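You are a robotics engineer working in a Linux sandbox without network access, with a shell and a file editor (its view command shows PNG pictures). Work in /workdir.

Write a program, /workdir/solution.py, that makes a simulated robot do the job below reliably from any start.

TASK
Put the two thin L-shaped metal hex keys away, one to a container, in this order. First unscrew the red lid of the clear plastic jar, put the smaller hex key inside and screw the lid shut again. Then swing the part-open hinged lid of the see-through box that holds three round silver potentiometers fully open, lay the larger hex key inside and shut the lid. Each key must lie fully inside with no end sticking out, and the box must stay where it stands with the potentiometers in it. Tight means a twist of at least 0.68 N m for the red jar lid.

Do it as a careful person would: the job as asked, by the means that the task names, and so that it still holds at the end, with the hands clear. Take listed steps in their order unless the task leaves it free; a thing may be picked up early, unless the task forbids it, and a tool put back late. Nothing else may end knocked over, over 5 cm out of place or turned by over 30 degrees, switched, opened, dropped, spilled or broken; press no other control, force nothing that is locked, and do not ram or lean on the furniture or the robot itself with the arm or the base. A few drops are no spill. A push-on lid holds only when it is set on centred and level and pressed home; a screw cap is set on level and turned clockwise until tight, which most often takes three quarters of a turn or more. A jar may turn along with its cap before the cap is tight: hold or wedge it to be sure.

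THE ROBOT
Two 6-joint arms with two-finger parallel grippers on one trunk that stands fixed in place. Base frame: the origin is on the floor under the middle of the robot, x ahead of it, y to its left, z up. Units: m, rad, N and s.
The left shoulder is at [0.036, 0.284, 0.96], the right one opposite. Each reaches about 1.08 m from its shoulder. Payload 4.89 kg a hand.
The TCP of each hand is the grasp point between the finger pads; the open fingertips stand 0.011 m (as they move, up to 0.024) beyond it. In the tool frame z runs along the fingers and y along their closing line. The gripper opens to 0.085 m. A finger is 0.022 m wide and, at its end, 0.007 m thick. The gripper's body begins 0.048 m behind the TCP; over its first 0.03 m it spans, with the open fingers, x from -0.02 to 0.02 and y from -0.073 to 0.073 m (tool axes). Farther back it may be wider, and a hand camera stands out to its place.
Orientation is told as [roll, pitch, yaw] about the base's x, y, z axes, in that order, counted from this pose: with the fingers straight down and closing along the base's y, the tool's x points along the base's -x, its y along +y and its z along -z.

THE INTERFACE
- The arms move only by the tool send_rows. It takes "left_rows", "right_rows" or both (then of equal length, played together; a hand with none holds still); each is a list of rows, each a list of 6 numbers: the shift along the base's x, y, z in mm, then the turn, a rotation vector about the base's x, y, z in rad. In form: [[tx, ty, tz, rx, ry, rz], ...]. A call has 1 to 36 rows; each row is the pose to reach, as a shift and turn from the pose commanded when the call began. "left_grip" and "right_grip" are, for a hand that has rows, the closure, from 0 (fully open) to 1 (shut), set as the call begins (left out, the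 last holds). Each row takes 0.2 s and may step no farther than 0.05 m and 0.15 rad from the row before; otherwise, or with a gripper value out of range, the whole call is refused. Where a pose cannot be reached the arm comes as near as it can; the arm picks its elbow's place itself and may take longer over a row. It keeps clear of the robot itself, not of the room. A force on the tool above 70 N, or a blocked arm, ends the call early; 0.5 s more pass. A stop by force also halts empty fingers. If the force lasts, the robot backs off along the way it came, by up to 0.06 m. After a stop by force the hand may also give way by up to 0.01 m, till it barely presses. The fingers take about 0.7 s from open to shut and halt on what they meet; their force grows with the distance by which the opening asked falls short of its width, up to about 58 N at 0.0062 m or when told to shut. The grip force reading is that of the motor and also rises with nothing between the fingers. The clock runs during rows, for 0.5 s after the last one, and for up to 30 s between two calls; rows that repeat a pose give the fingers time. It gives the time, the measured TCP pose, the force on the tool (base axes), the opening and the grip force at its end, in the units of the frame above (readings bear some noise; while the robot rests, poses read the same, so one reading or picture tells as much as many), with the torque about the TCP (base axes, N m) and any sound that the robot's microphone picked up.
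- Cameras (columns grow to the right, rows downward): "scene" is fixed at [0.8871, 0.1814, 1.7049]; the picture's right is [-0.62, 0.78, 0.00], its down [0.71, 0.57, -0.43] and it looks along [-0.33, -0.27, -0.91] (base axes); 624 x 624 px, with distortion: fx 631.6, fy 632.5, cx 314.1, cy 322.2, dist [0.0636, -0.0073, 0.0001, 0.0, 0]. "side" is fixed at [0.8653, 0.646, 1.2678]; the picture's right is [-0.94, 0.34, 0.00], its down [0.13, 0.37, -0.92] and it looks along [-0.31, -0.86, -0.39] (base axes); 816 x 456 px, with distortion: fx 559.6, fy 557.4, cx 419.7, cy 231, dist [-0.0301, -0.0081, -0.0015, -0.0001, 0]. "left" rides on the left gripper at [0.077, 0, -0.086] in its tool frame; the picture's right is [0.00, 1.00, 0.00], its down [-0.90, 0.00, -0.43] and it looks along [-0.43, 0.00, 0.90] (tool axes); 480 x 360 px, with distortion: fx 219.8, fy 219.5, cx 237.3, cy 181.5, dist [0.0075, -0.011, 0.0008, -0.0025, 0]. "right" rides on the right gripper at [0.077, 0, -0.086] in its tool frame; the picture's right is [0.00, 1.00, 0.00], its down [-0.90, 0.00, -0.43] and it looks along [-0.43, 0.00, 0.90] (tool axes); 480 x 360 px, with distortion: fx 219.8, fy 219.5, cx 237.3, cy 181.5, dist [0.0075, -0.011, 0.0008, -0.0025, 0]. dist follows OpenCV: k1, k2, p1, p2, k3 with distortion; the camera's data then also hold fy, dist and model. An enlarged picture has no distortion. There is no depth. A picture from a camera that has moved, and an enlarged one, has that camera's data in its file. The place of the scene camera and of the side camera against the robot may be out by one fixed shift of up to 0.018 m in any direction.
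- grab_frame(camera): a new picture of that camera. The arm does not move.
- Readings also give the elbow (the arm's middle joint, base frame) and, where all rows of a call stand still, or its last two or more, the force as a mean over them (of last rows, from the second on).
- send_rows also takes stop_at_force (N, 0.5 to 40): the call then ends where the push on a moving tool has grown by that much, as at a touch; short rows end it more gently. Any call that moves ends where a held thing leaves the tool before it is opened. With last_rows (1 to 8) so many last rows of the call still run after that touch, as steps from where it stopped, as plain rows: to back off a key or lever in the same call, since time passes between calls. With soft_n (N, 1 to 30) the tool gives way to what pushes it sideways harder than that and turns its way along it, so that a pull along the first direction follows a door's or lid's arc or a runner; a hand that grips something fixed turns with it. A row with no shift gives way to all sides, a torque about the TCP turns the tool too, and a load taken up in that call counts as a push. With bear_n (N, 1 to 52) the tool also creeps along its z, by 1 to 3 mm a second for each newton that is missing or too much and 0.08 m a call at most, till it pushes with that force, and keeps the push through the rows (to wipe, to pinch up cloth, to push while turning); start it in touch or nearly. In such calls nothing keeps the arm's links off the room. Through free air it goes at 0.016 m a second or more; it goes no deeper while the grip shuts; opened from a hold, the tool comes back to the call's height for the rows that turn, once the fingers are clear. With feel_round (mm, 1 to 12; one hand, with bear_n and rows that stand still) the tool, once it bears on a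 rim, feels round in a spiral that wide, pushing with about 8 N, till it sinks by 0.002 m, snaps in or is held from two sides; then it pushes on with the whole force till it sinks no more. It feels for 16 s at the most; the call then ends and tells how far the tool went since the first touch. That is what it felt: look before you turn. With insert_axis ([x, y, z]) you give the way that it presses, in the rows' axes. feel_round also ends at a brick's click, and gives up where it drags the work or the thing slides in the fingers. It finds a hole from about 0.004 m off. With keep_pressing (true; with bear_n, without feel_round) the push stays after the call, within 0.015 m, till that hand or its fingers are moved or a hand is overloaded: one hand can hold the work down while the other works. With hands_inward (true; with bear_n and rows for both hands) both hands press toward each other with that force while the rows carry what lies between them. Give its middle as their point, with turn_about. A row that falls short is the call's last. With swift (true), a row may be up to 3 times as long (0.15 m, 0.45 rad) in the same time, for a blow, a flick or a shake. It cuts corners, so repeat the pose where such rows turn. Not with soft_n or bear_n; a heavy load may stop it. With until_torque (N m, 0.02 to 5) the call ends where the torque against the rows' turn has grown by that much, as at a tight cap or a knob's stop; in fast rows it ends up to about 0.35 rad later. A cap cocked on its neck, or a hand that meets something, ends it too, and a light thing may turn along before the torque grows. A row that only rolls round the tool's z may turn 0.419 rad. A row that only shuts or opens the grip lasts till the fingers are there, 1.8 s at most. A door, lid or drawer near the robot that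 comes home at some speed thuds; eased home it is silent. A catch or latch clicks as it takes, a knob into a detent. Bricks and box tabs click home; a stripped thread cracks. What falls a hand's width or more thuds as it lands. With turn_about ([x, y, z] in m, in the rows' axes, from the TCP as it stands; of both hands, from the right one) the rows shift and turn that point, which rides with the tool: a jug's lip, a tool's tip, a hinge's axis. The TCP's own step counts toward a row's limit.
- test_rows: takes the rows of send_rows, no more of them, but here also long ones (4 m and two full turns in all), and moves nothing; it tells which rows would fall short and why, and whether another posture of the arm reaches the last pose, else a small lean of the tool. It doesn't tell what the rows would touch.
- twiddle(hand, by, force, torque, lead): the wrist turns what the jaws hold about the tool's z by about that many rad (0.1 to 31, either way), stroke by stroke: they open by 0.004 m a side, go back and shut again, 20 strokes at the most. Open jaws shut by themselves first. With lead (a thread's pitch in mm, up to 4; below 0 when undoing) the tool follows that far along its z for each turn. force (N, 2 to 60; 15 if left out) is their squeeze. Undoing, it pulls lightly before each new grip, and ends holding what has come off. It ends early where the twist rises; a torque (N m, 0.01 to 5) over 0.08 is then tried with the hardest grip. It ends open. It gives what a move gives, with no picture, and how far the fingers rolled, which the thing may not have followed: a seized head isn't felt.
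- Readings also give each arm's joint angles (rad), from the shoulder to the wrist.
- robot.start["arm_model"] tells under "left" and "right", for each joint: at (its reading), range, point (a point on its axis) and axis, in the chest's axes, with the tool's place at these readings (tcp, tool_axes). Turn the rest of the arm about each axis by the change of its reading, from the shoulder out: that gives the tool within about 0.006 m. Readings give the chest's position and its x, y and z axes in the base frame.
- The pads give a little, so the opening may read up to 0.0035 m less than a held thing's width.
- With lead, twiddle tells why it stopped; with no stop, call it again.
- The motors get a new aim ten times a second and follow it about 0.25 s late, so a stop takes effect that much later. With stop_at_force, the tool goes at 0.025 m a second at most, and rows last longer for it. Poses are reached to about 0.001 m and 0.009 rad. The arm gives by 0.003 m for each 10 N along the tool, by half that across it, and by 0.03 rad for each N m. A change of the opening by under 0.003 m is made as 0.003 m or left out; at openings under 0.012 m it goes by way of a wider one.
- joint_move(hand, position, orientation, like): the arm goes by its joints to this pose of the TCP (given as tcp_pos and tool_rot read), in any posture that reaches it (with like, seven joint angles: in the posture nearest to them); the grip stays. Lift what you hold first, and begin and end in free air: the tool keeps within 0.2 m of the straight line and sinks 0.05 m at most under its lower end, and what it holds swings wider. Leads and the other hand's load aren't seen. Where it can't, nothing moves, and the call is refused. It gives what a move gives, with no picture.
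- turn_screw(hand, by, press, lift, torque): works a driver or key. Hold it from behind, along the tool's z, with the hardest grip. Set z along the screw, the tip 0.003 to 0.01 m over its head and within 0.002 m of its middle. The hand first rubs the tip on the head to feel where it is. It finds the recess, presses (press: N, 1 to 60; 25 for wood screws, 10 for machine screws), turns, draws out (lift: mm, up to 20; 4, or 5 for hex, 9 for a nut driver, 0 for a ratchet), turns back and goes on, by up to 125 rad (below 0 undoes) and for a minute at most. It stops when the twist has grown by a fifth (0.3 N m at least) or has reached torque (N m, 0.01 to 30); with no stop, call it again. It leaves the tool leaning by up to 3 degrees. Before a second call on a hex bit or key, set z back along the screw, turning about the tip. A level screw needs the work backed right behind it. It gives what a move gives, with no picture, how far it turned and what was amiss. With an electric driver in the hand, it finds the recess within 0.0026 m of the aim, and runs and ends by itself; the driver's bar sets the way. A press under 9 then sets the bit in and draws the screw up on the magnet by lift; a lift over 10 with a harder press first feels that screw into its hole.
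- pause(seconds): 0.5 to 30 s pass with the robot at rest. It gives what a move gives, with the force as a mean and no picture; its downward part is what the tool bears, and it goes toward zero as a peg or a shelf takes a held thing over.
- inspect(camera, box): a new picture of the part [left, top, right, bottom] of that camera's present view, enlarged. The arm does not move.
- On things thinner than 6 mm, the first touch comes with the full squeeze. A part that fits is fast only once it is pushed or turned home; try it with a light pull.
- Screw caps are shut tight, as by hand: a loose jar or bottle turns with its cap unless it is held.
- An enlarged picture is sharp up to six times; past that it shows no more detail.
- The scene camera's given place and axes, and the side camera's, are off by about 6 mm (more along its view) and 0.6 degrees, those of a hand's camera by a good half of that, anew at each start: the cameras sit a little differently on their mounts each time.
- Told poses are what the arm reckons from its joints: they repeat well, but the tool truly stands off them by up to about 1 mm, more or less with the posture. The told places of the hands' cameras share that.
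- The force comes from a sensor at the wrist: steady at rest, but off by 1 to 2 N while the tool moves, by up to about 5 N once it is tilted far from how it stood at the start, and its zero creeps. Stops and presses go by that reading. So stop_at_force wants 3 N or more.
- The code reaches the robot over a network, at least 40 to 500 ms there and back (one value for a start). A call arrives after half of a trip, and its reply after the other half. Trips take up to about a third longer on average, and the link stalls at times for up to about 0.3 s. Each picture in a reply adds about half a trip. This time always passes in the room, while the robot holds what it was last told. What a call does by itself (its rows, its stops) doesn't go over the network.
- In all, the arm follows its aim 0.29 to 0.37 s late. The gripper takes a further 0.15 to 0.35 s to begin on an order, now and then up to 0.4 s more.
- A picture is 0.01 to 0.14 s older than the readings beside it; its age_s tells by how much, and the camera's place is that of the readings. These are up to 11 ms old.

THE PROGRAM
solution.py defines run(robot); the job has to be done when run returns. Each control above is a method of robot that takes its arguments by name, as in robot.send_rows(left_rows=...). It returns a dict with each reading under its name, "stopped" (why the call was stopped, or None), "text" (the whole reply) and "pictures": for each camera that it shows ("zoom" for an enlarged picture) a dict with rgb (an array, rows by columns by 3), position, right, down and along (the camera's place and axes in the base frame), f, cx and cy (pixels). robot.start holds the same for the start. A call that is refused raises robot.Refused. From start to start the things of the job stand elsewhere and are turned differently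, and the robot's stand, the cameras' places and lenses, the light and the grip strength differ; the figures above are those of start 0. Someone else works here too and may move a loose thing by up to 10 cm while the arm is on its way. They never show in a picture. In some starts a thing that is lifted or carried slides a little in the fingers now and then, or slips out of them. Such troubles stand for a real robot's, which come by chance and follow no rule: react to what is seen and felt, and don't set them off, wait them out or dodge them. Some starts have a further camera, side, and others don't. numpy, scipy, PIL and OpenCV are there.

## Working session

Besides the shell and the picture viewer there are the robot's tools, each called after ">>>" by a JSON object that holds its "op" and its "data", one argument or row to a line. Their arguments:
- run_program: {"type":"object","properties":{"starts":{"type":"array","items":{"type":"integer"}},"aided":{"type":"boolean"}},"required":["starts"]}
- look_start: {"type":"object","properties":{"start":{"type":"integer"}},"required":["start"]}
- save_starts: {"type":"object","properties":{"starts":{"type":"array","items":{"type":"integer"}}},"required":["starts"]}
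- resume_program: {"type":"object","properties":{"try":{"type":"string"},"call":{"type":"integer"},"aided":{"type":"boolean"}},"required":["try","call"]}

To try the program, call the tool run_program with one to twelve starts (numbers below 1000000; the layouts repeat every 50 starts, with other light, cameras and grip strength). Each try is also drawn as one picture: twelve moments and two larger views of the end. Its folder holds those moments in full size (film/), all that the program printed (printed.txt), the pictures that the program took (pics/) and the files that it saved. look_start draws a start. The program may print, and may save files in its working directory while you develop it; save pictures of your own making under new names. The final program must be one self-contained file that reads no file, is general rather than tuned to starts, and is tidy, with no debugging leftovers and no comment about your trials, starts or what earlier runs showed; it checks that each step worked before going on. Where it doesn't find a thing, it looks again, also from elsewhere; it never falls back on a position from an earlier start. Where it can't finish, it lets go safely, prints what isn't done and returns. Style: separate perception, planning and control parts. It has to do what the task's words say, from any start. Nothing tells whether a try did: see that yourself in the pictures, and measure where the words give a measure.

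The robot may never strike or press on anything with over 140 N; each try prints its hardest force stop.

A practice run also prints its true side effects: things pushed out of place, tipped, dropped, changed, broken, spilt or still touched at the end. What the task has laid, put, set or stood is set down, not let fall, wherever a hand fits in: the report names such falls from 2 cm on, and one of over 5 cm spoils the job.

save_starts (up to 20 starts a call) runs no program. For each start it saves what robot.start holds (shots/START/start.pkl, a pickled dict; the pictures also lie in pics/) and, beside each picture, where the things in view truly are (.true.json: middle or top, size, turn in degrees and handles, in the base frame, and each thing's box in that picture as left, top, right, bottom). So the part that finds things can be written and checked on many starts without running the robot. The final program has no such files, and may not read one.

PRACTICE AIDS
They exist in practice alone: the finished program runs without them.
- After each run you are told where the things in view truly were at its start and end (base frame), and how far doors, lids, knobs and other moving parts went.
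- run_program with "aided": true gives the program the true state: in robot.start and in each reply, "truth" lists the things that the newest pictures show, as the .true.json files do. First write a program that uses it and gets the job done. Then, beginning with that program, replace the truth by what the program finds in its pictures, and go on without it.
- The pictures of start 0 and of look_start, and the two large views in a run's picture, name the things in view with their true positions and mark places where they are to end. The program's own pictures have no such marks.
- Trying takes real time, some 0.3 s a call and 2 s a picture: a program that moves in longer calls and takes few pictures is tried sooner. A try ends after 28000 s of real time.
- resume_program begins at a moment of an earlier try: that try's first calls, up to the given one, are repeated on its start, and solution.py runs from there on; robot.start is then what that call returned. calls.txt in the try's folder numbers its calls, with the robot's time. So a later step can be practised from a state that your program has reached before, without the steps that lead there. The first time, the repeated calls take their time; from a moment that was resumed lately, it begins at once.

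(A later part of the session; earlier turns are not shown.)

```bash
cd /workdir && ls src dev && wc -l src/*.py && cat src/00_header.py src/10_geometry.py src/15_shapes.py
```

```text
dev:
build.py
d1.py
e1.py
e2.py
e3.py
e4.py
e5.py
e6.py
gr.py
k1.py
layouts.py
lib.py
m1.png
m2.png
mont.py
off.py
rec.py
rect.py
t_chain.py
world.py

src:
00_header.py
10_geometry.py
15_shapes.py
20_view.py
21_survey.py
22_ground.py
23_keys.py
24_jar.py
25_box.py
30_chain.py
31_routes.py
32_layout.py
33_keyplans.py
40_control.py
   17 src/00_header.py
  113 src/10_geometry.py
   96 src/15_shapes.py
   78 src/20_view.py
   81 src/21_survey.py
   74 src/22_ground.py
   66 src/23_keys.py
   41 src/24_jar.py
   93 src/25_box.py
   66 src/30_chain.py
  101 src/31_routes.py
   56 src/32_layout.py
  105 src/33_keyplans.py
  112 src/40_control.py
 1099 total
"""Puts the small hex key into the screw jar and the large one into the hinged parts box.

Perception turns pictures into places, planning turns places into poses of the hands, control moves
the robot, and the job at the end strings the steps together and checks each of them.
All measures are in m, rad and N, and in the base frame unless told otherwise.
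"""
import functools
import itertools
import math
from math import radians
from typing import NamedTuple

import cv2
import numpy as np
from scipy import ndimage, optimize, spatial, stats
from scipy.spatial.transform import Rotation

# ======================================================================================
# Geometry
# ======================================================================================

UP = np.array([0.0, 0.0, 1.0])
TOOL_DOWN = np.diag([-1.0, 1.0, -1.0])


class Trouble(Exception):
    """A step did not work out; the caller may look again and retry."""


class Pose(NamedTuple):
    """A place p and axes R (as columns). Both may have leading dimensions, to hold many poses."""
    p: np.ndarray
    R: np.ndarray

    def apply(self, points):
        points = np.asarray(points, float)
        if self.p.ndim == 1:
            return points @ self.R.T + self.p
        return points @ self.R.swapaxes(-1, -2) + self.p[..., None, :]

    def local(self, points):
        return (np.asarray(points) - self.p) @ self.R

    def times(self, other):
        return Pose(self.p + (self.R @ other.p[..., None])[..., 0], self.R @ other.R)

    def inverse(self):
        return Pose(-self.R.T @ self.p, self.R.T)

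    def shifted(self, by):
        return Pose(self.p + by, self.R)

    def backed(self, distance):
        return Pose(self.p - distance * self.R[..., 2], self.R)

    def pick(self, index):
        return Pose(self.p[index], self.R[index])


def stack(poses):
    return Pose(np.array([pose.p for pose in poses]), np.array([pose.R for pose in poses]))


def turn(vector):
    return cv2.Rodrigues(np.asarray(vector, float))[0]


def turn_vector(R):
    return Rotation.from_matrix(R).as_rotvec()


def about_z(angle):
    return turn([0, 0, angle])


def heading(angle):
    return np.stack([np.cos(angle), np.sin(angle), np.zeros_like(angle, float)], -1)


def bearing(vector):
    return np.arctan2(vector[..., 1], vector[..., 0])


def wrap(angle):
    return (angle + math.pi) % math.tau - math.pi


def dot(a, b):
    return (a * b).sum(-1)


def length(vector):
    return np.linalg.norm(vector, axis=-1)


def lift(xy, z):
    """Points of the plane, put at height z."""
    xy = np.asarray(xy, float)[..., :2]
    return np.concatenate([xy, np.broadcast_to(z, xy.shape[:-1])[..., None]], -1)


def apart(a, b):
    """Horizontal distance."""
    return length(np.asarray(a)[..., :2] - np.asarray(b)[..., :2])


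def circle(centre, radius, count=48):
    return centre + radius * heading(np.arange(count) * math.tau / count)


def along_line(corners, step):
    """Points at most a step apart along a chain of straight pieces."""
    corners = np.asarray(corners, float)
    pieces = [np.linspace(a, b, math.ceil(length(b - a) / step), endpoint=False)
              for a, b in zip(corners[:-1], corners[1:])]
    return np.vstack(pieces + [corners[-1:]])


def between(a, b, step, angle_step=0.1):
    """The poses of the straight way from a (left out) to b."""
    shift, rotation = b.p - a.p, turn_vector(b.R @ a.R.T)
    count = max(1, math.ceil(max(length(shift) / step, length(rotation) / angle_step)))
    return [Pose(a.p + shift * t, turn(rotation * t) @ a.R) for t in np.arange(1, count + 1) / count]


def hand_axes(yaw, lean=0.0, toward=None):
    """Tool axes: fingers down and turned by yaw, then leant so that they point toward a heading."""
    toward = yaw if toward is None else toward
    return turn(-lean * heading(toward + math.pi / 2)) @ about_z(yaw) @ TOOL_DOWN

# ======================================================================================
# Shapes of the gripper and of the things of the job
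# ======================================================================================

FULL_OPENING = 0.085
PAD_HALF_WIDTH, PAD_THICKNESS = 0.011, 0.0068
CAMERA_IN_TOOL = np.array([0.077, 0.0, -0.086])


def fingertip(opening):
    """How far the fingertips stand beyond the TCP."""
    return math.sqrt(0.0575 ** 2 - (opening / 2 - 0.0057) ** 2) - 0.033


def finger_points(opening, side):
    """The skin of one finger with its links, in the tool frame."""
    y, z = opening / 2, fingertip(opening)
    outline = along_line([(y, z - 0.037), (y, z), (y + PAD_THICKNESS, z), (y + PAD_THICKNESS, z - 0.007),
                          (y + 0.013, z - 0.007), (y + 0.013, z - 0.033), (y + 0.031, z - 0.043),
                          (y + 0.031, z - 0.052), (0.074, -0.06), (0.074, -0.095), (0.037, -0.1)], 0.008)
    half_width = np.interp(z - outline[:, 1], [0.033, 0.043, 0.08], [PAD_HALF_WIDTH, 0.014, 0.02])
    return np.vstack([np.column_stack([share * half_width, side * outline[:, 0], outline[:, 1]])
                      for share in (-1, -0.33, 0.33, 1)])


def hand_points(opening):
    """The skin of the whole hand with its camera, in the tool frame."""
    camera = along_line([(0.037, -0.122), (0.073, -0.117), (0.097, -0.103), (0.088, -0.082), (0.064, -0.096)], 0.012)
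    socket = along_line([(-0.03, -0.082), (-0.053, -0.082), (-0.053, -0.119)], 0.012)
    sides = [np.insert(np.vstack([camera, socket]), 1, y, axis=1) for y in (-0.015, 0.0, 0.015)]
    housing = [circle(z * UP, radius, 14) for z, radius in ((-0.048, 0.02), (-0.1, 0.039), (-0.125, 0.039))]
    return np.vstack([finger_points(opening, -1), finger_points(opening, 1), *sides, *housing])


def hand_silhouette(opening):
    """Convex pieces of the hand that hide part of its own camera's picture, in the tool frame."""
    fingers = [finger_points(opening, side) for side in (-1, 1)]
    tips = [points[points[:, 2] > fingertip(opening) - 0.04] for points in fingers]
    roots = np.vstack([points[points[:, 2] < fingertip(opening) - 0.03] for points in fingers])
    return [np.vstack([part + 0.003 * shift for shift in circle(0 * UP, 1, 4)]) for part in (*tips, roots)]


JAR_RADIUS, JAR_HEIGHT, JAR_FLOOR, NECK_RADIUS = 0.040, 0.086, 0.004, 0.031
RING_RADIUS, RING_HEIGHT = 0.036, 0.069
LID_RADIUS, LID_HEIGHT, SHUT_JAR_HEIGHT = 0.0365, 0.018, 0.089

# The box's frame stands on the bench under its middle; x points to the hinge, y runs along the hinge.
BOX_HALF = np.array([0.031, 0.0525])
BOX_HEIGHT, BOX_WALL = 0.036, 0.002
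HINGE = np.array([0.031, 0.0, 0.037])
FLAP_LENGTH, FLAP_TAB, TAB_HALF, FLAP_OPEN = 0.062, 0.006, 0.012, radians(120)
POT_PITCH, POT_OFFSET, POT_RADIUS, POT_HEIGHT = 0.0313, 0.003, 0.012, 0.016
SHAFT_RADIUS, SHAFT_HEIGHT = 0.004, 0.032


class KeySize(NamedTuple):
    name: str
    long: float
    short: float
    thick: float


SMALL_KEY = KeySize('small hex key', 0.0385, 0.0205, 0.003)
LARGE_KEY = KeySize('large hex key', 0.058, 0.0265, 0.004)
KEY_BEND = radians(85)


class Key(NamedTuple):
    """A hex key. Its frame sits in the bend, x along the long arm; the short arm is on that side (+1 or -1) of y."""
    size: KeySize
    side: int
    pose: Pose

    def skeleton(self, step=0.004):
        """The middle line in the key's own frame, from the long arm's end to the short arm's."""
        return along_line([(self.size.long, 0, 0), (0, 0, 0), self.size.short * heading(self.side * KEY_BEND)], step)

    def line(self):
        return self.pose.apply(self.skeleton())

    @property
    def middle(self):
        return self.line().mean(0)


class Box(NamedTuple):
    """The parts box, the angle of its hinged lid (the flap) and the feet of the potentiometers in its frame."""
    pose: Pose
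    angle: float
    pots: np.ndarray


def flap_point(angle, radius):
    """The point of the flap's middle line at that distance from the hinge, in the box's frame."""
    return HINGE + radius * np.array([-math.cos(angle), 0.0, math.sin(angle)])
```

```bash
cd /workdir && cat src/30_chain.py src/31_routes.py src/32_layout.py
```

```text
# ======================================================================================
# Planning: reach, clearance and routes
# ======================================================================================

class Chain:
    """Kinematics of one arm in closed form.

    Its angles are pan, three pitches, wrist swing and roll. The wrist is either in its usual posture
    or flipped, which keeps it high when the fingers point sideways.
    """
    LEAST_BEND, MOST_ROLL = 0.3, 2.95

    def __init__(self, model, chest):
        real = [index for index, axis in enumerate(model['axis']) if length(axis) > 0]
        points, axes = np.array(model['point'])[real] + chest, np.array(model['axis'])[real]
        tool = Pose(np.array(model['tcp']) + chest, np.array(model['tool_axes']).T)
        self.base = points[0]
        self.upper, self.fore = (length(np.cross(points[i + 1] - points[i], axes[1])) for i in (1, 2))
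        self.offset = dot(points[4] - points[0], axes[1])
        self.link = abs(dot(points[5] - points[4], axes[4]))
        self.hand = length(np.cross(tool.p - points[4], axes[4]))
        self._real, self._readings, self._angles = real, np.array(model['at']), self.solve(tool)[0]
        self._signs = np.sign(dot(axes, [UP, *[axes[1]] * 3, heading(self._angles[0]), tool.R[:, 2]]))

    def solve(self, pose, flipped=False):
        """The angles for a pose, and whether they are within reach."""
        fingers = pose.R[..., 2]
        wrist = pose.p - self.hand * fingers - self.base
        pan = bearing(wrist) - np.arcsin(np.clip(self.offset / apart(wrist, 0 * UP), -1, 1))
        ahead, aside = heading(pan), heading(pan + math.pi / 2)
        link = np.cross(fingers, aside) * (-1 if flipped else 1)
        link /= length(link)[..., None]
        out, high = dot(wrist - self.link * link, ahead), (wrist - self.link * link)[..., 2]
        bend = np.arccos(np.clip((out ** 2 + high ** 2 - self.upper ** 2 - self.fore ** 2)
                                 / (2 * self.upper * self.fore), -1, 1))
        pitch = np.arctan2(out, high) - np.arctan2(self.fore * np.sin(bend), self.upper + self.fore * np.cos(bend))
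        nod = np.arctan2(dot(link, ahead), link[..., 2]) % math.tau - pitch - bend
        swing = np.arcsin(dot(fingers, aside))
        roll = np.arctan2(-dot(pose.R[..., 0], np.cross(fingers, link)), -dot(pose.R[..., 0], link))
        angles = np.stack([pan, pitch, bend, nod, math.pi - swing if flipped else swing, roll], -1)
        return angles, (bend > self.LEAST_BEND) & (abs(roll) < self.MOST_ROLL) & (abs(swing) < 1.1)

    def place(self, angles):
        """The tool's poses for rows of angles, and the centres of balls that cover the arm."""
        pan, pitch, bend, nod, swing, roll = (angles[..., [i]] for i in range(6))
        ahead, aside = heading(pan[..., 0]), heading(pan[..., 0] + math.pi / 2)
        upper, fore, link = (np.sin(a) * ahead + np.cos(a) * UP for a in (pitch, pitch + bend, pitch + bend + nod))
        fingers = np.cos(swing) * np.cross(aside, link) + np.sin(swing) * aside
        x_axis = -np.cos(roll) * link - np.sin(roll) * np.cross(fingers, link)
        elbow = self.base + self.upper * upper
        fore_end = elbow + self.fore * fore
        wrist = fore_end + self.offset * aside + self.link * link
        balls = [elbow + share * self.fore * fore for share in (0, 0.25, 0.5, 0.75, 1)]
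        balls += [fore_end + share * self.offset * aside for share in (0.5, 1)]
        balls += [wrist + share * self.link * link for share in (-1.3, -0.5)]
        balls += [wrist + depth * fingers for depth in (-0.03, 0.02, 0.07)]
        tool = Pose(wrist + self.hand * fingers, np.stack([x_axis, np.cross(fingers, x_axis), fingers], -1))
        return tool, np.stack(balls, -2)

    def readings(self, angles):
        """The robot's own joint readings for these angles."""
        readings = self._readings.copy()
        readings[self._real] += self._signs * (angles - self._angles)
        readings[-2:] = wrap(readings[-2:])
        return readings

class Relief:
    """How high things stand on the bench: the surveyed clutter, and posts (x, y, top, radius) for all else."""
    CELL = 0.001

    def __init__(self, ground, posts):
        self.ground, self.posts = ground, posts[np.argsort(posts[:, 2])]
        self.sheet = Sheet(*WORK_AREA, self.CELL)
        self._widened = {}

    def _heights(self, margin):
        if margin not in self._widened:
            heights = np.zeros(self.sheet.shape, np.float32)
            for x, y, top, radius in self.posts:
                row, column = (np.array([x, y]) - self.sheet.low) / self.CELL
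                cv2.circle(heights, (round(8 * column), round(8 * row)), round(8 * (radius + margin) / self.CELL),
                           float(top), cv2.FILLED, shift=3)
            self._widened[margin] = heights, self.ground.clutter(margin)
        return self._widened[margin]

    def room(self, points, margin):
        """How far each set of points may sink before it comes within the margin of a thing."""
        posts, clutter = self._heights(margin)
        tops = np.maximum(posts[self.sheet.index(points)], clutter[self.ground.sheet.index(points)])
        return (points[..., 2] - tops).min(-1) - margin


ARM_RADIUS = 0.06
ARM_SKIN = np.vstack([circle(0 * UP, ARM_RADIUS, 8), circle(-0.7 * ARM_RADIUS * UP, 0.7 * ARM_RADIUS, 6)])
MARGINS = (0.003, 0.008, 0.016)


def post_rows(points, radius):
    points = np.reshape(points, (-1, 3))
    return np.column_stack([points, np.full(len(points), radius)])


def arm_posts(arm):
    balls = arm.chain.place(arm.chain.solve(arm.pose, arm.flipped)[0])[1]
    return np.vstack([post_rows(arm.pose.apply(hand_points(arm.opening)), 0.005),
                      post_rows(balls + ARM_RADIUS * UP, ARM_RADIUS)])


def margin_of(arm, relief, poses, skin, flipped=False):
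    """For each pose the widest of the margins that hand and arm keep there; 0 if none or out of reach."""
    angles, reachable = arm.chain.solve(poses, flipped)
    limbs = arm.chain.place(angles)[1][..., None, :] + ARM_SKIN
    limbs = limbs.reshape(*limbs.shape[:-3], -1, 3)
    reachable &= limbs[..., 2].min(-1) > relief.ground.height + MARGINS[-1]
    points = np.concatenate([poses.apply(skin), limbs], -2)
    return reachable * np.max([margin * (relief.room(points, margin) > 0) for margin in MARGINS], 0)


def raised(arm, pose, level):
    """The pose brought up to a level, and drawn toward the shoulder as far as the reach demands."""
    inward = heading(bearing(arm.chain.base - pose.p))
    for pull in np.arange(0, 0.3, 0.02):
        via = Pose(lift(pose.p + pull * inward, max(level, pose.p[2])), pose.R)
        if arm.chain.solve(via, arm.flipped)[1]:
            break
    return via


def plan_route(arm, relief, goal):
    """The rows of a free way to the goal: as low as may be, so that nothing carried can fall far."""
    bench, start = relief.ground.height, arm.pose
    if not arm.chain.solve(goal, arm.flipped)[1]:
        raise Trouble(f'the {arm.side} arm does not reach {goal.p.round(3)}')
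    skin = np.vstack([hand_points(arm.opening), arm.load])
    for margin, rise in itertools.product(MARGINS[::-1], (0.0, 0.1, 0.14, 0.18, 0.24, 0.3)):
        corners = stack([start, raised(arm, start, bench + rise), raised(arm, goal, bench + rise), goal])
        poses = arm.chain.place(along_line(arm.chain.solve(corners, arm.flipped)[0], 0.012))[0]
        from_ends = np.minimum(length(poses.p - start.p), length(poses.p - goal.p))
        needed = np.where(from_ends < 0.025, MARGINS[0], margin) * (length(poses.p - start.p) > 0.01)
        above_bench = poses.apply(skin)[..., 2].min(-1) - bench > needed - 0.002
        if (above_bench & (margin_of(arm, relief, poses, skin, arm.flipped) >= needed)).all():
            return thinned(poses, 0.025 if len(arm.load) else 0.04)
    raise Trouble(f'no free way for the {arm.side} arm to {goal.p.round(3)}')


def thinned(poses, step, angle_step=0.11):
    """Rows out of closely spaced poses; they start and end gently."""
    turns = Rotation.from_matrix(poses.R[1:] @ poses.R[:-1].swapaxes(1, 2)).magnitude()
    spent = np.cumsum(np.r_[0, np.maximum(length(np.diff(poses.p, axis=0)) / step, turns / angle_step)])
    marks = np.linspace(0, spent[-1], math.ceil(spent[-1] / 0.9) + 2)
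    marks = np.r_[marks[1] / 3, marks[1:-1], marks[-1] - marks[1] / 3, marks[-1]]
    return [poses.pick(min(index, len(spent) - 1)) for index in np.searchsorted(spent, marks)]


def plan_vantage(arm, relief, target, yaw=None, distance=0.11):
    """(cost, pose) from which the hand's camera sees the target freely, turned as near to a yaw as may be."""
    outward = bearing(target - arm.chain.base)
    yaw = outward if yaw is None else yaw
    options = list(itertools.product(np.radians(np.arange(-180, 180, 20)), np.radians([0, 12, 24, 36]), (0, 0.04)))
    poses = stack([Pose(target, hand_axes(yaw + swing, lean, outward)).times(
        Pose(np.array([-0.06, 0.0, -distance - farther]), np.eye(3))) for swing, lean, farther in options])
    eye = poses.apply(CAMERA_IN_TOOL[None])
    sight = eye + np.linspace(0, 0.85, 30)[:, None] * (target - eye)
    cost = abs(np.array(options)) @ [0.5, 2.0, 8.0] + 2.0 * (relief.room(sight, MARGINS[1]) < 0)
    cost[margin_of(arm, relief, poses, hand_points(FULL_OPENING)) < MARGINS[-1]] = np.inf
    return cost.min(), poses.pick(cost.argmin())

class Layout:
    """Where the things of the job stand on the bench, as last seen."""

    def __init__(self, ground):
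        self.ground = ground
        self.jar, self.jar_shut, self.lid, self.box, self.keys = None, True, None, None, {}

    def _jar_posts(self):
        if self.jar_shut:
            return post_rows(self.jar + SHUT_JAR_HEIGHT * UP, JAR_RADIUS)
        wall = (JAR_RADIUS - NECK_RADIUS) / 2
        return post_rows(circle(self.jar + JAR_HEIGHT * UP, NECK_RADIUS + wall, 90), wall)

    def _box_posts(self, flap):
        pose, angle, pots = self.box
        corners = (BOX_HALF - BOX_WALL / 2) * np.array([(-1, -1), (1, -1), (1, 1), (-1, 1), (-1, -1)])
        posts = [post_rows(pose.apply(along_line(lift(corners, BOX_HEIGHT), 0.002)), BOX_WALL / 2),
                 post_rows(pose.apply(pots + POT_HEIGHT * UP), POT_RADIUS),
                 post_rows(pose.apply(pots + SHAFT_HEIGHT * UP), SHAFT_RADIUS)]
        for radius in np.arange(0, FLAP_LENGTH + FLAP_TAB, 0.003) if flap else ():
            half = np.array([0, BOX_HALF[1] if radius < FLAP_LENGTH + 0.002 else TAB_HALF, 0])
            middle = flap_point(angle, radius) + 0.002 * UP
            posts.append(post_rows(pose.apply(along_line([middle - half, middle + half], 0.003)), 0.002))
        return np.vstack(posts)

    def posts(self, without=()):
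        """Posts for all known things but those named: 'jar', 'lid', 'flap' or a key's size."""
        posts = [np.zeros((0, 4))]
        if self.jar is not None and 'jar' not in without:
            posts.append(self._jar_posts())
        if self.lid is not None and 'lid' not in without:
            posts.append(post_rows(self.lid + LID_HEIGHT * UP, LID_RADIUS))
        if self.box is not None:
            posts.append(self._box_posts('flap' not in without))
        posts += [post_rows(key.line() + size.thick / 2 * UP, size.thick / 2)
                  for size, key in self.keys.items() if size not in without]
        return np.vstack(posts)

    def relief(self, without=(), arms=()):
        return Relief(self.ground, np.vstack([self.posts(without)] + [arm_posts(arm) for arm in arms]))


def plan_free_spots(relief, arms, near, clearance):
    """Places on the bare bench that the arms reach from straight above: those with room and near by come first."""
    ground = relief.ground
    spots = ground.sheet.points(ground.height)
    free = ground.bare & (ground.inset(spots) > 0.01) & (relief.room(spots[..., None, :], MARGINS[0]) > 0)
    room = ndimage.distance_transform_edt(free) * ground.sheet.cell
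    spots, room = spots[::3, ::3][room[::3, ::3] > clearance], room[::3, ::3][room[::3, ::3] > clearance]
    cost = apart(spots, near) - 3 * np.minimum(room, clearance + 0.035)
    for arm, rise in itertools.product(arms, (0.02, 0.2)):
        axes = np.broadcast_to(hand_axes(0.0), (len(spots), 3, 3))
        cost[arm.chain.solve(Pose(spots + rise * UP, axes))[0][:, 2] < 2 * Chain.LEAST_BEND] = np.inf
    if not np.isfinite(cost).any():
        raise Trouble('no free place on the bench')
    return spots[np.argsort(cost)[:np.isfinite(cost).sum()]]
```

```bash
cd /workdir && cat src/33_keyplans.py src/40_control.py dev/world.py /tmp/g.py dev/build.py dev/rec.py
```

```text
# ======================================================================================
# Planning: taking a key and letting it go
# ======================================================================================

HOVER, RELEASE_GAP = 0.025, 0.004


class Grasp(NamedTuple):
    """The hand's pose at a key that lies on the bench, and that key in the tool frame."""
    cost: float
    arm: object
    pose: Pose
    opening: float
    held: Key

    @property
    def in_sight(self):
        """Does the key's bend stand out on the side of the hand's camera?"""
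        return self.held.pose.p[0] > 0


class Vessel(NamedTuple):
    """A container to the planner: its frame, how far from the middle a key may go, and its floor and rim heights."""
    pose: Pose
    spread: tuple
    floor: float
    rim: float


def jar_vessel(foot):
    return Vessel(Pose(foot, np.eye(3)), (0.012, 0.012), JAR_FLOOR, JAR_HEIGHT)


def box_vessel(box):
    return Vessel(box.pose, (0.016, 0.024), BOX_WALL, BOX_HEIGHT)


def margin_cost(margin):
    return np.where(margin > 0, 0.005 / np.maximum(margin, MARGINS[0]), np.inf)


def grips(key):
    """(cost, pose) of each way to pinch one arm of the key with the fingertips on the bench, leaning along that arm."""
    thick, tip = key.size.thick, fingertip(key.size.thick)
    limbs = (0.0, key.size.long), (key.side * KEY_BEND, key.size.short)
    for (angle, reach), (other_angle, _) in zip(limbs, limbs[::-1]):
        way, other_way = (key.pose.R @ heading(a) for a in (angle, other_angle))
        other_limb = key.pose.p + np.outer([0, 0.012], other_way)
        for station, lean, flip in itertools.product(np.arange(0.01, reach - 0.002, 0.004),
                                                     np.radians([0, 10, -10, 18, -18, 26, -26, 34, -34]), (0, math.pi)):
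            axes = hand_axes(bearing(way) + flip, lean, bearing(way))
            lowest = np.array([-PAD_HALF_WIDTH * np.sign(axes[2, 0].round(3)), 0, tip])
            contact = key.pose.p + station * way
            pose = Pose(contact - thick / 2 * UP - axes @ lowest, axes)
            beside, _, beyond = pose.local(other_limb).T
            if ((abs(beside) > PAD_HALF_WIDTH + 0.0055) | (beyond > tip + thick / 2 + 0.002)).all():
                overhang = max(0.0, station + PAD_HALF_WIDTH / 2 - reach)
                yield 1.0 * (lean != 0) + 2 * abs(lean) + 40 * apart(contact, key.middle) + 150 * overhang, pose


def plan_grasps(arms, relief, key):
    """The grasps of a key that are free and within reach, the best first."""
    costs, poses = zip(*grips(key))
    poses, grasps = stack(poses), []
    for arm, opening in itertools.product(arms, (0.02, 0.012)):
        skin = hand_points(opening)
        margin = np.minimum(*(margin_of(arm, relief, poses.shifted(rise * UP), skin) for rise in (0.0, HOVER)))
        total = costs + margin_cost(margin) + 0.6 * (opening < 0.02) + 2 * apart(poses.p, arm.chain.base)
        grasps += [Grasp(total[index], arm, poses.pick(index), opening,
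                         key._replace(pose=poses.pick(index).inverse().times(key.pose)))
                   for index in np.flatnonzero(margin)]
    return sorted(grasps, key=lambda grasp: grasp.cost)


def release_opening(size):
    return size.thick + 0.006


def plan_release(arm, relief, held, vessel):
    """(cost, pose) that lets the held key go as low in the vessel as the hand fits in, with room all round."""
    outward = bearing(vessel.pose.p - arm.chain.base)
    bench, key_points, hand = vessel.pose.p[2], held.line(), hand_points(release_opening(held.size))
    options = list(itertools.product(np.radians(np.arange(-180, 180, 10)), np.radians([0, 8, 16, 24])))
    axes = np.array([hand_axes(outward + yaw, lean, outward) for yaw, lean in options])
    shifts = Sheet(-np.array(vessel.spread), vessel.spread, 0.002).points(0.0).reshape(-1, 3)
    places = vessel.pose.apply(shifts)[:, None] - axes @ held.middle
    poses = Pose(places.reshape(-1, 3), np.tile(axes, (len(shifts), 1, 1)))
    cost = np.tile(abs(np.array(options)) @ [0.1, 1.5], len(shifts))

    def rise(poses, points, margin):
        return np.maximum(-relief.room(poses.apply(points), margin), vessel.floor + RELEASE_GAP)

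    inside = np.flatnonzero(rise(poses, key_points, held.size.thick / 2 + 0.003) < vessel.rim - 0.004)
    poses, cost = poses.pick(inside), cost[inside]
    near = hand[hand[:, 2] > -0.097]
    rises = [np.maximum(rise(poses, near, margin), rise(poses, key_points, held.size.thick / 2 + 2 * margin) - 2 * margin)
             for margin in (0.0015, 0.003)]
    poses, cost = poses.shifted(rises[0][:, None] * UP), cost + 50 * (rises[0] + rises[1]) - 100 * vessel.floor
    cost[rises[0] > vessel.rim] = np.inf
    for index in np.argsort(cost)[:min(400, np.isfinite(cost).sum())]:
        pose = poses.pick(index)
        above = pose.shifted((vessel.rim + 0.015 - rises[0][index]) * UP)
        if margin_of(arm, relief, stack([pose, above]), hand[hand[:, 2] < -0.08]).all():
            return cost[index], pose
    return np.inf, None
# ======================================================================================
# Control
# ======================================================================================

class Arm:
    """One arm with its gripper."""
    ROWS_A_CALL = 24

    def __init__(self, rig, side):
        self.rig, self.side = rig, side
        self.chain = Chain(rig.readings['arm_model'][side], np.array(rig.readings['chest position']))
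        self.flipped = False
        self.load = np.zeros((0, 3))

    def _reading(self, name):
        return np.array(self.rig.readings[f'{self.side}_{name}'], float)

    @property
    def pose(self):
        return Pose(self._reading('tcp_pos'),
                    Rotation.from_euler('xyz', self._reading('tool_rot')).as_matrix() @ TOOL_DOWN)

    @property
    def opening(self):
        return float(np.clip(self._reading('width'), 0, FULL_OPENING))

    @property
    def force(self):
        return self._reading('force')

    @property
    def torque(self):
        return self._reading('ft_torque')

    def _send(self, rows, **options):
        return self.rig.call('send_rows', **{f'{self.side}_rows': np.array(rows, float).tolist()}, **options)['stopped']

    def follow(self, poses, **options):
        """Runs through the poses and comes to rest; tells why it was stopped, or None."""
        origin, poses = self.pose, list(poses) + [poses[-1]]
        for first in range(0, len(poses), self.ROWS_A_CALL):
            batch = poses[first:first + self.ROWS_A_CALL]
            stopped = self._send([[*1000 * (pose.p - origin.p), *turn_vector(pose.R @ origin.R.T)] for pose in batch],
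                                 **options)
            if stopped:
                return stopped
            origin = batch[-1]
        return None

    def move(self, goal, step=0.02, **options):
        return self.follow(between(self.pose, goal, step), **options)

    def nudge(self, shift=(0, 0, 0), spin=0.0, step=0.002, spin_step=0.12, **options):
        """Shifts, and turns about the vertical, from the pose last commanded; for moves in contact."""
        count = max(1, math.ceil(max(length(shift) / step, abs(spin) / spin_step)))
        shares = np.minimum(np.arange(1, count + 2) / count, 1)
        return self._send(np.outer(shares, [*1000 * np.array(shift), 0, 0, spin]), **options)

    def rest(self):
        """Stands still for a moment, which gives the force as a mean."""
        self._send(np.zeros((3, 6)))

    def set_opening(self, opening):
        self._send(np.zeros((1, 6)), **{f'{self.side}_grip': 1 - opening / FULL_OPENING})
        return self.opening

    def change_posture(self, pose, flipped):
        """Goes by the joints to a pose in free air, with the wrist flipped or not."""
        like = self.chain.readings(self.chain.solve(pose, flipped)[0])
        self.rig.call('joint_move', hand=self.side, position=pose.p.tolist(), like=like.tolist(),
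                      orientation=Rotation.from_matrix(pose.R @ TOOL_DOWN).as_euler('xyz').tolist())
        self.flipped = flipped


class Rig:
    """The robot: its two arms, its cameras and its latest readings."""

    def __init__(self, robot):
        self.robot, self.readings = robot, dict(robot.start)
        self.arms = {side: Arm(self, side) for side in ('left', 'right')}
        self.corrections = {camera: Pose(np.zeros(3), np.eye(3)) for camera in robot.start['pictures']}
        self.first_views = {camera: self._view(camera, picture) for camera, picture in robot.start['pictures'].items()}
        self._mounts = {side: arm.pose.inverse().times(self.first_views[side].told) for side, arm in self.arms.items()}

    def call(self, name, **arguments):
        try:
            reply = getattr(self.robot, name)(**arguments)
        except self.robot.Refused as refusal:
            raise Trouble(f'{name} was refused: {refusal}') from refusal
        self.readings.update(reply)
        return reply

    def _view(self, camera, picture):
        if camera not in self.arms:
            return View(camera, picture, self.corrections[camera])
        arm = self.arms[camera]
        return View(camera, {**picture, 'position': arm.pose.apply(CAMERA_IN_TOOL)}, self.corrections[camera],
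                    [arm.pose.apply(part) for part in hand_silhouette(arm.opening)])

    def picture(self, camera):
        return self._view(camera, self.call('grab_frame', camera=camera)['pictures'][camera])

    def close_up(self, camera, target, reach):
        """An enlarged picture of what lies within reach of the target."""
        lens = self.first_views[camera]
        told = self.arms[camera].pose.times(self._mounts[camera]) if camera in self.arms else lens.told
        local = told.times(self.corrections[camera]).local(target)
        half = np.clip(reach * lens.focal[0] / local[2], lens.size.min() / 12, lens.size.min() / 2 - 1)
        middle = np.clip(lens.pixels(local), half, lens.size - half)
        box = [int(edge) for edge in (*middle - half, *middle + half)]
        return self._view(camera, self.call('inspect', camera=camera, box=box)['pictures']['zoom'])

# offline world for planner tests: truth layouts + a recorded ground shifted along
exec(open('/workdir/dev/off.py').read())
import json,copy
def base_ground():
    if os.path.exists('/tmp/ground.pkl'): 
        d=pickle.load(open('/tmp/ground.pkl','rb')); g=Ground.__new__(Ground); g.__dict__.update(d); g.sheet=Sheet(*WORK_AREA,0.004); return g
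    cal=pickle.load(open('/tmp/cal.pkl','rb')); run='013_start33'
    corr={c:Pose(*v) for c,v in cal[run][0].items()}
    V=load(run,corr); S=[v for v in V if v.tag=='survey']; g=Ground((S[0:2],S[3:5],S[5:7]),cal[run][1])
    g.strike(np.array([0.82,-0.17]),0.06); g.strike(np.array([0.82,0.03]),0.08); g.height=0.86; g.bare|=(g.tops==0)&(apart(g.sheet.points(0),[0.82,-0.07])<0.18)&(g.inset(g.sheet.points(0))>0)&(g.sheet.points(0)[...,0]<0.92)
    d=dict(g.__dict__); d.pop('sheet'); d['_front_edge']=tuple(d['_front_edge']); pickle.dump(d,open('/tmp/ground.pkl','wb')); return g
G0=base_ground()
class FakeRobot:
    def __init__(s,st): s.start=st
def world(s):
    st=pickle.load(open(f'/workdir/shots/{s}/start.pkl','rb')); T={}
    for f in glob.glob(f'/workdir/shots/{s}/pics/*.true.json'):
        for t in json.load(open(f))['things']: T[t['name']]=t
    J=lift(T['plastic jar']['centre'],0.86); d=J[:2]-[0.82,-0.17]
    g=copy.copy(G0); sh=np.round(d/0.004).astype(int); g.tops=np.roll(G0.tops,sh,(0,1)); g.bare=np.roll(G0.bare,sh,(0,1)); g._front_edge=(0,G0._front_edge[1]+d[0]); g.tops[:30]=0
    L=Layout(g); L.jar=J; L.box=Box(Pose(lift(T['clear parts box']['centre'],0.86),np.eye(3)),radians(49.7),np.array([[0.003,y,0] for y in(-POT_PITCH,0,POT_PITCH)]))
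    for size,off in((SMALL_KEY,(14.5,6.5)),(LARGE_KEY,(22.7,8))):
        t=T[size.name]; R=about_z(radians(t['yaw']+147)); L.keys[size]=Key(size,1,Pose(lift(np.array(t['centre'])-R@np.array([*off,0])/1000,0.86+size.thick/2),R))
    return Rig(FakeRobot(st)),L
exec(open('/workdir/dev/world.py').read())
def lean(p): return math.degrees(math.acos(min(1,-p.R[2,2])))
for s in map(int,sys.argv[1:]):
    rig,L=world(s); o=''
    for size in(SMALL_KEY,LARGE_KEY):
        t=time.time()
        if size is SMALL_KEY: L.jar_shut=False; ves=jar_vessel(L.jar)
        else: L.jar_shut=True; L.keys.pop(SMALL_KEY); L.box=L.box._replace(angle=FLAP_OPEN); ves=box_vessel(L.box)
        rel=L.relief([size]); gs=plan_grasps(rig.arms.values(),rel,L.keys[size]); o+=' | n%3d'%len(gs)
        vs=[g for g in gs if g.in_sight]
        for g in gs[:1]+vs[:1]: o+=' %s c%.1f l%2.0f s%d'%(g.arm.side[0],g.cost,lean(g.pose),g.in_sight)
        if vs:
            g=vs[0]; c,p=plan_release(g.arm,rel,g.held,ves)
            if p is None: o+=' NO RELEASE'
            else:
                k=g.held._replace(pose=p.times(g.held.pose)); o+=' rel c%.1f l%2.0f h%.0f-%.0f at %s y%.0f'%(c,lean(p),1000*(k.line()[:,2].min()-0.86),1000*(k.line()[:,2].max()-0.86),(1000*ves.pose.local(k.pose.p)[:2]).round(0),math.degrees(bearing(k.pose.R[:,0])))
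        o+=' %.1fs'%(time.time()-t)
    print(s,o)
import sys
def build(names,out='/workdir/solution.py',extra=()):
    parts=[open(f'/workdir/src/{n}.py').read().strip('\n') for n in names]+[open(f'/workdir/dev/{n}.py').read().strip('\n') for n in extra]
    s=''
    for i,p in enumerate(parts): s+=p+'\n\n\n'
    s=s.rstrip('\n')+'\n'
    if out: open(out,'w').write(s)
    return s
if __name__=='__main__':
    import glob,os
    names=sorted(os.path.basename(f)[:-3] for f in glob.glob('/workdir/src/*.py'))
    s=build(names,extra=sys.argv[1:]); compile(s,'solution.py','exec'); print(len(s.split('\n')),'lines')

# ---- development wrapper (never part of the final file) ----
import pickle as _pk, time as _time
class _Rec:
    def __init__(s, robot):
        s._r=robot; s.Refused=robot.Refused; s.start=robot.start; s.truth={}; s.log=[]; s.state={}; s.n=0; s.tag=None
        s._see('start',{},robot.start)
    def _see(s,name,kw,o):
        moved=[]
        for x in o.get('truth') or []:
            n=x['name']
            if n in ('volume potentiometer','potentiometer shaft'): continue
            s.truth[n]=x
        s.state.update({k:v for k,v in o.items() if k not in('pictures','truth','text')})
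        s.log.append(dict(call=s.n,name=name,kw={k:v for k,v in kw.items() if 'rows' not in k},state={k:v for k,v in s.state.items() if k!='arm_model'},truth=dict(s.truth),tag=getattr(s,'tag',None),
             pictures={c:{k:v for k,v in p.items() if k!='rgb' or KEEP_RGB} for c,p in (o.get('pictures') or {}).items()}))
        if o.get('stopped'): print('      #%d %s STOP %s'%(s.n,name,o['stopped'][:110]))
        extra=[l for l in o.get('text','').split('\n') if any(w in l for w in ('sound','heard','short','click','thud','crack'))]
        if extra: print('      #%d NOTE'%s.n,extra)
    def __getattr__(s,name):
        f=getattr(s._r,name)
        def call(**kw):
            s.n+=1
            o=f(**kw); s._see(name,kw,o); return o
        return call
    def dump(s): _pk.dump(s.log,open('log.pkl','wb'))
KEEP_RGB=True
```

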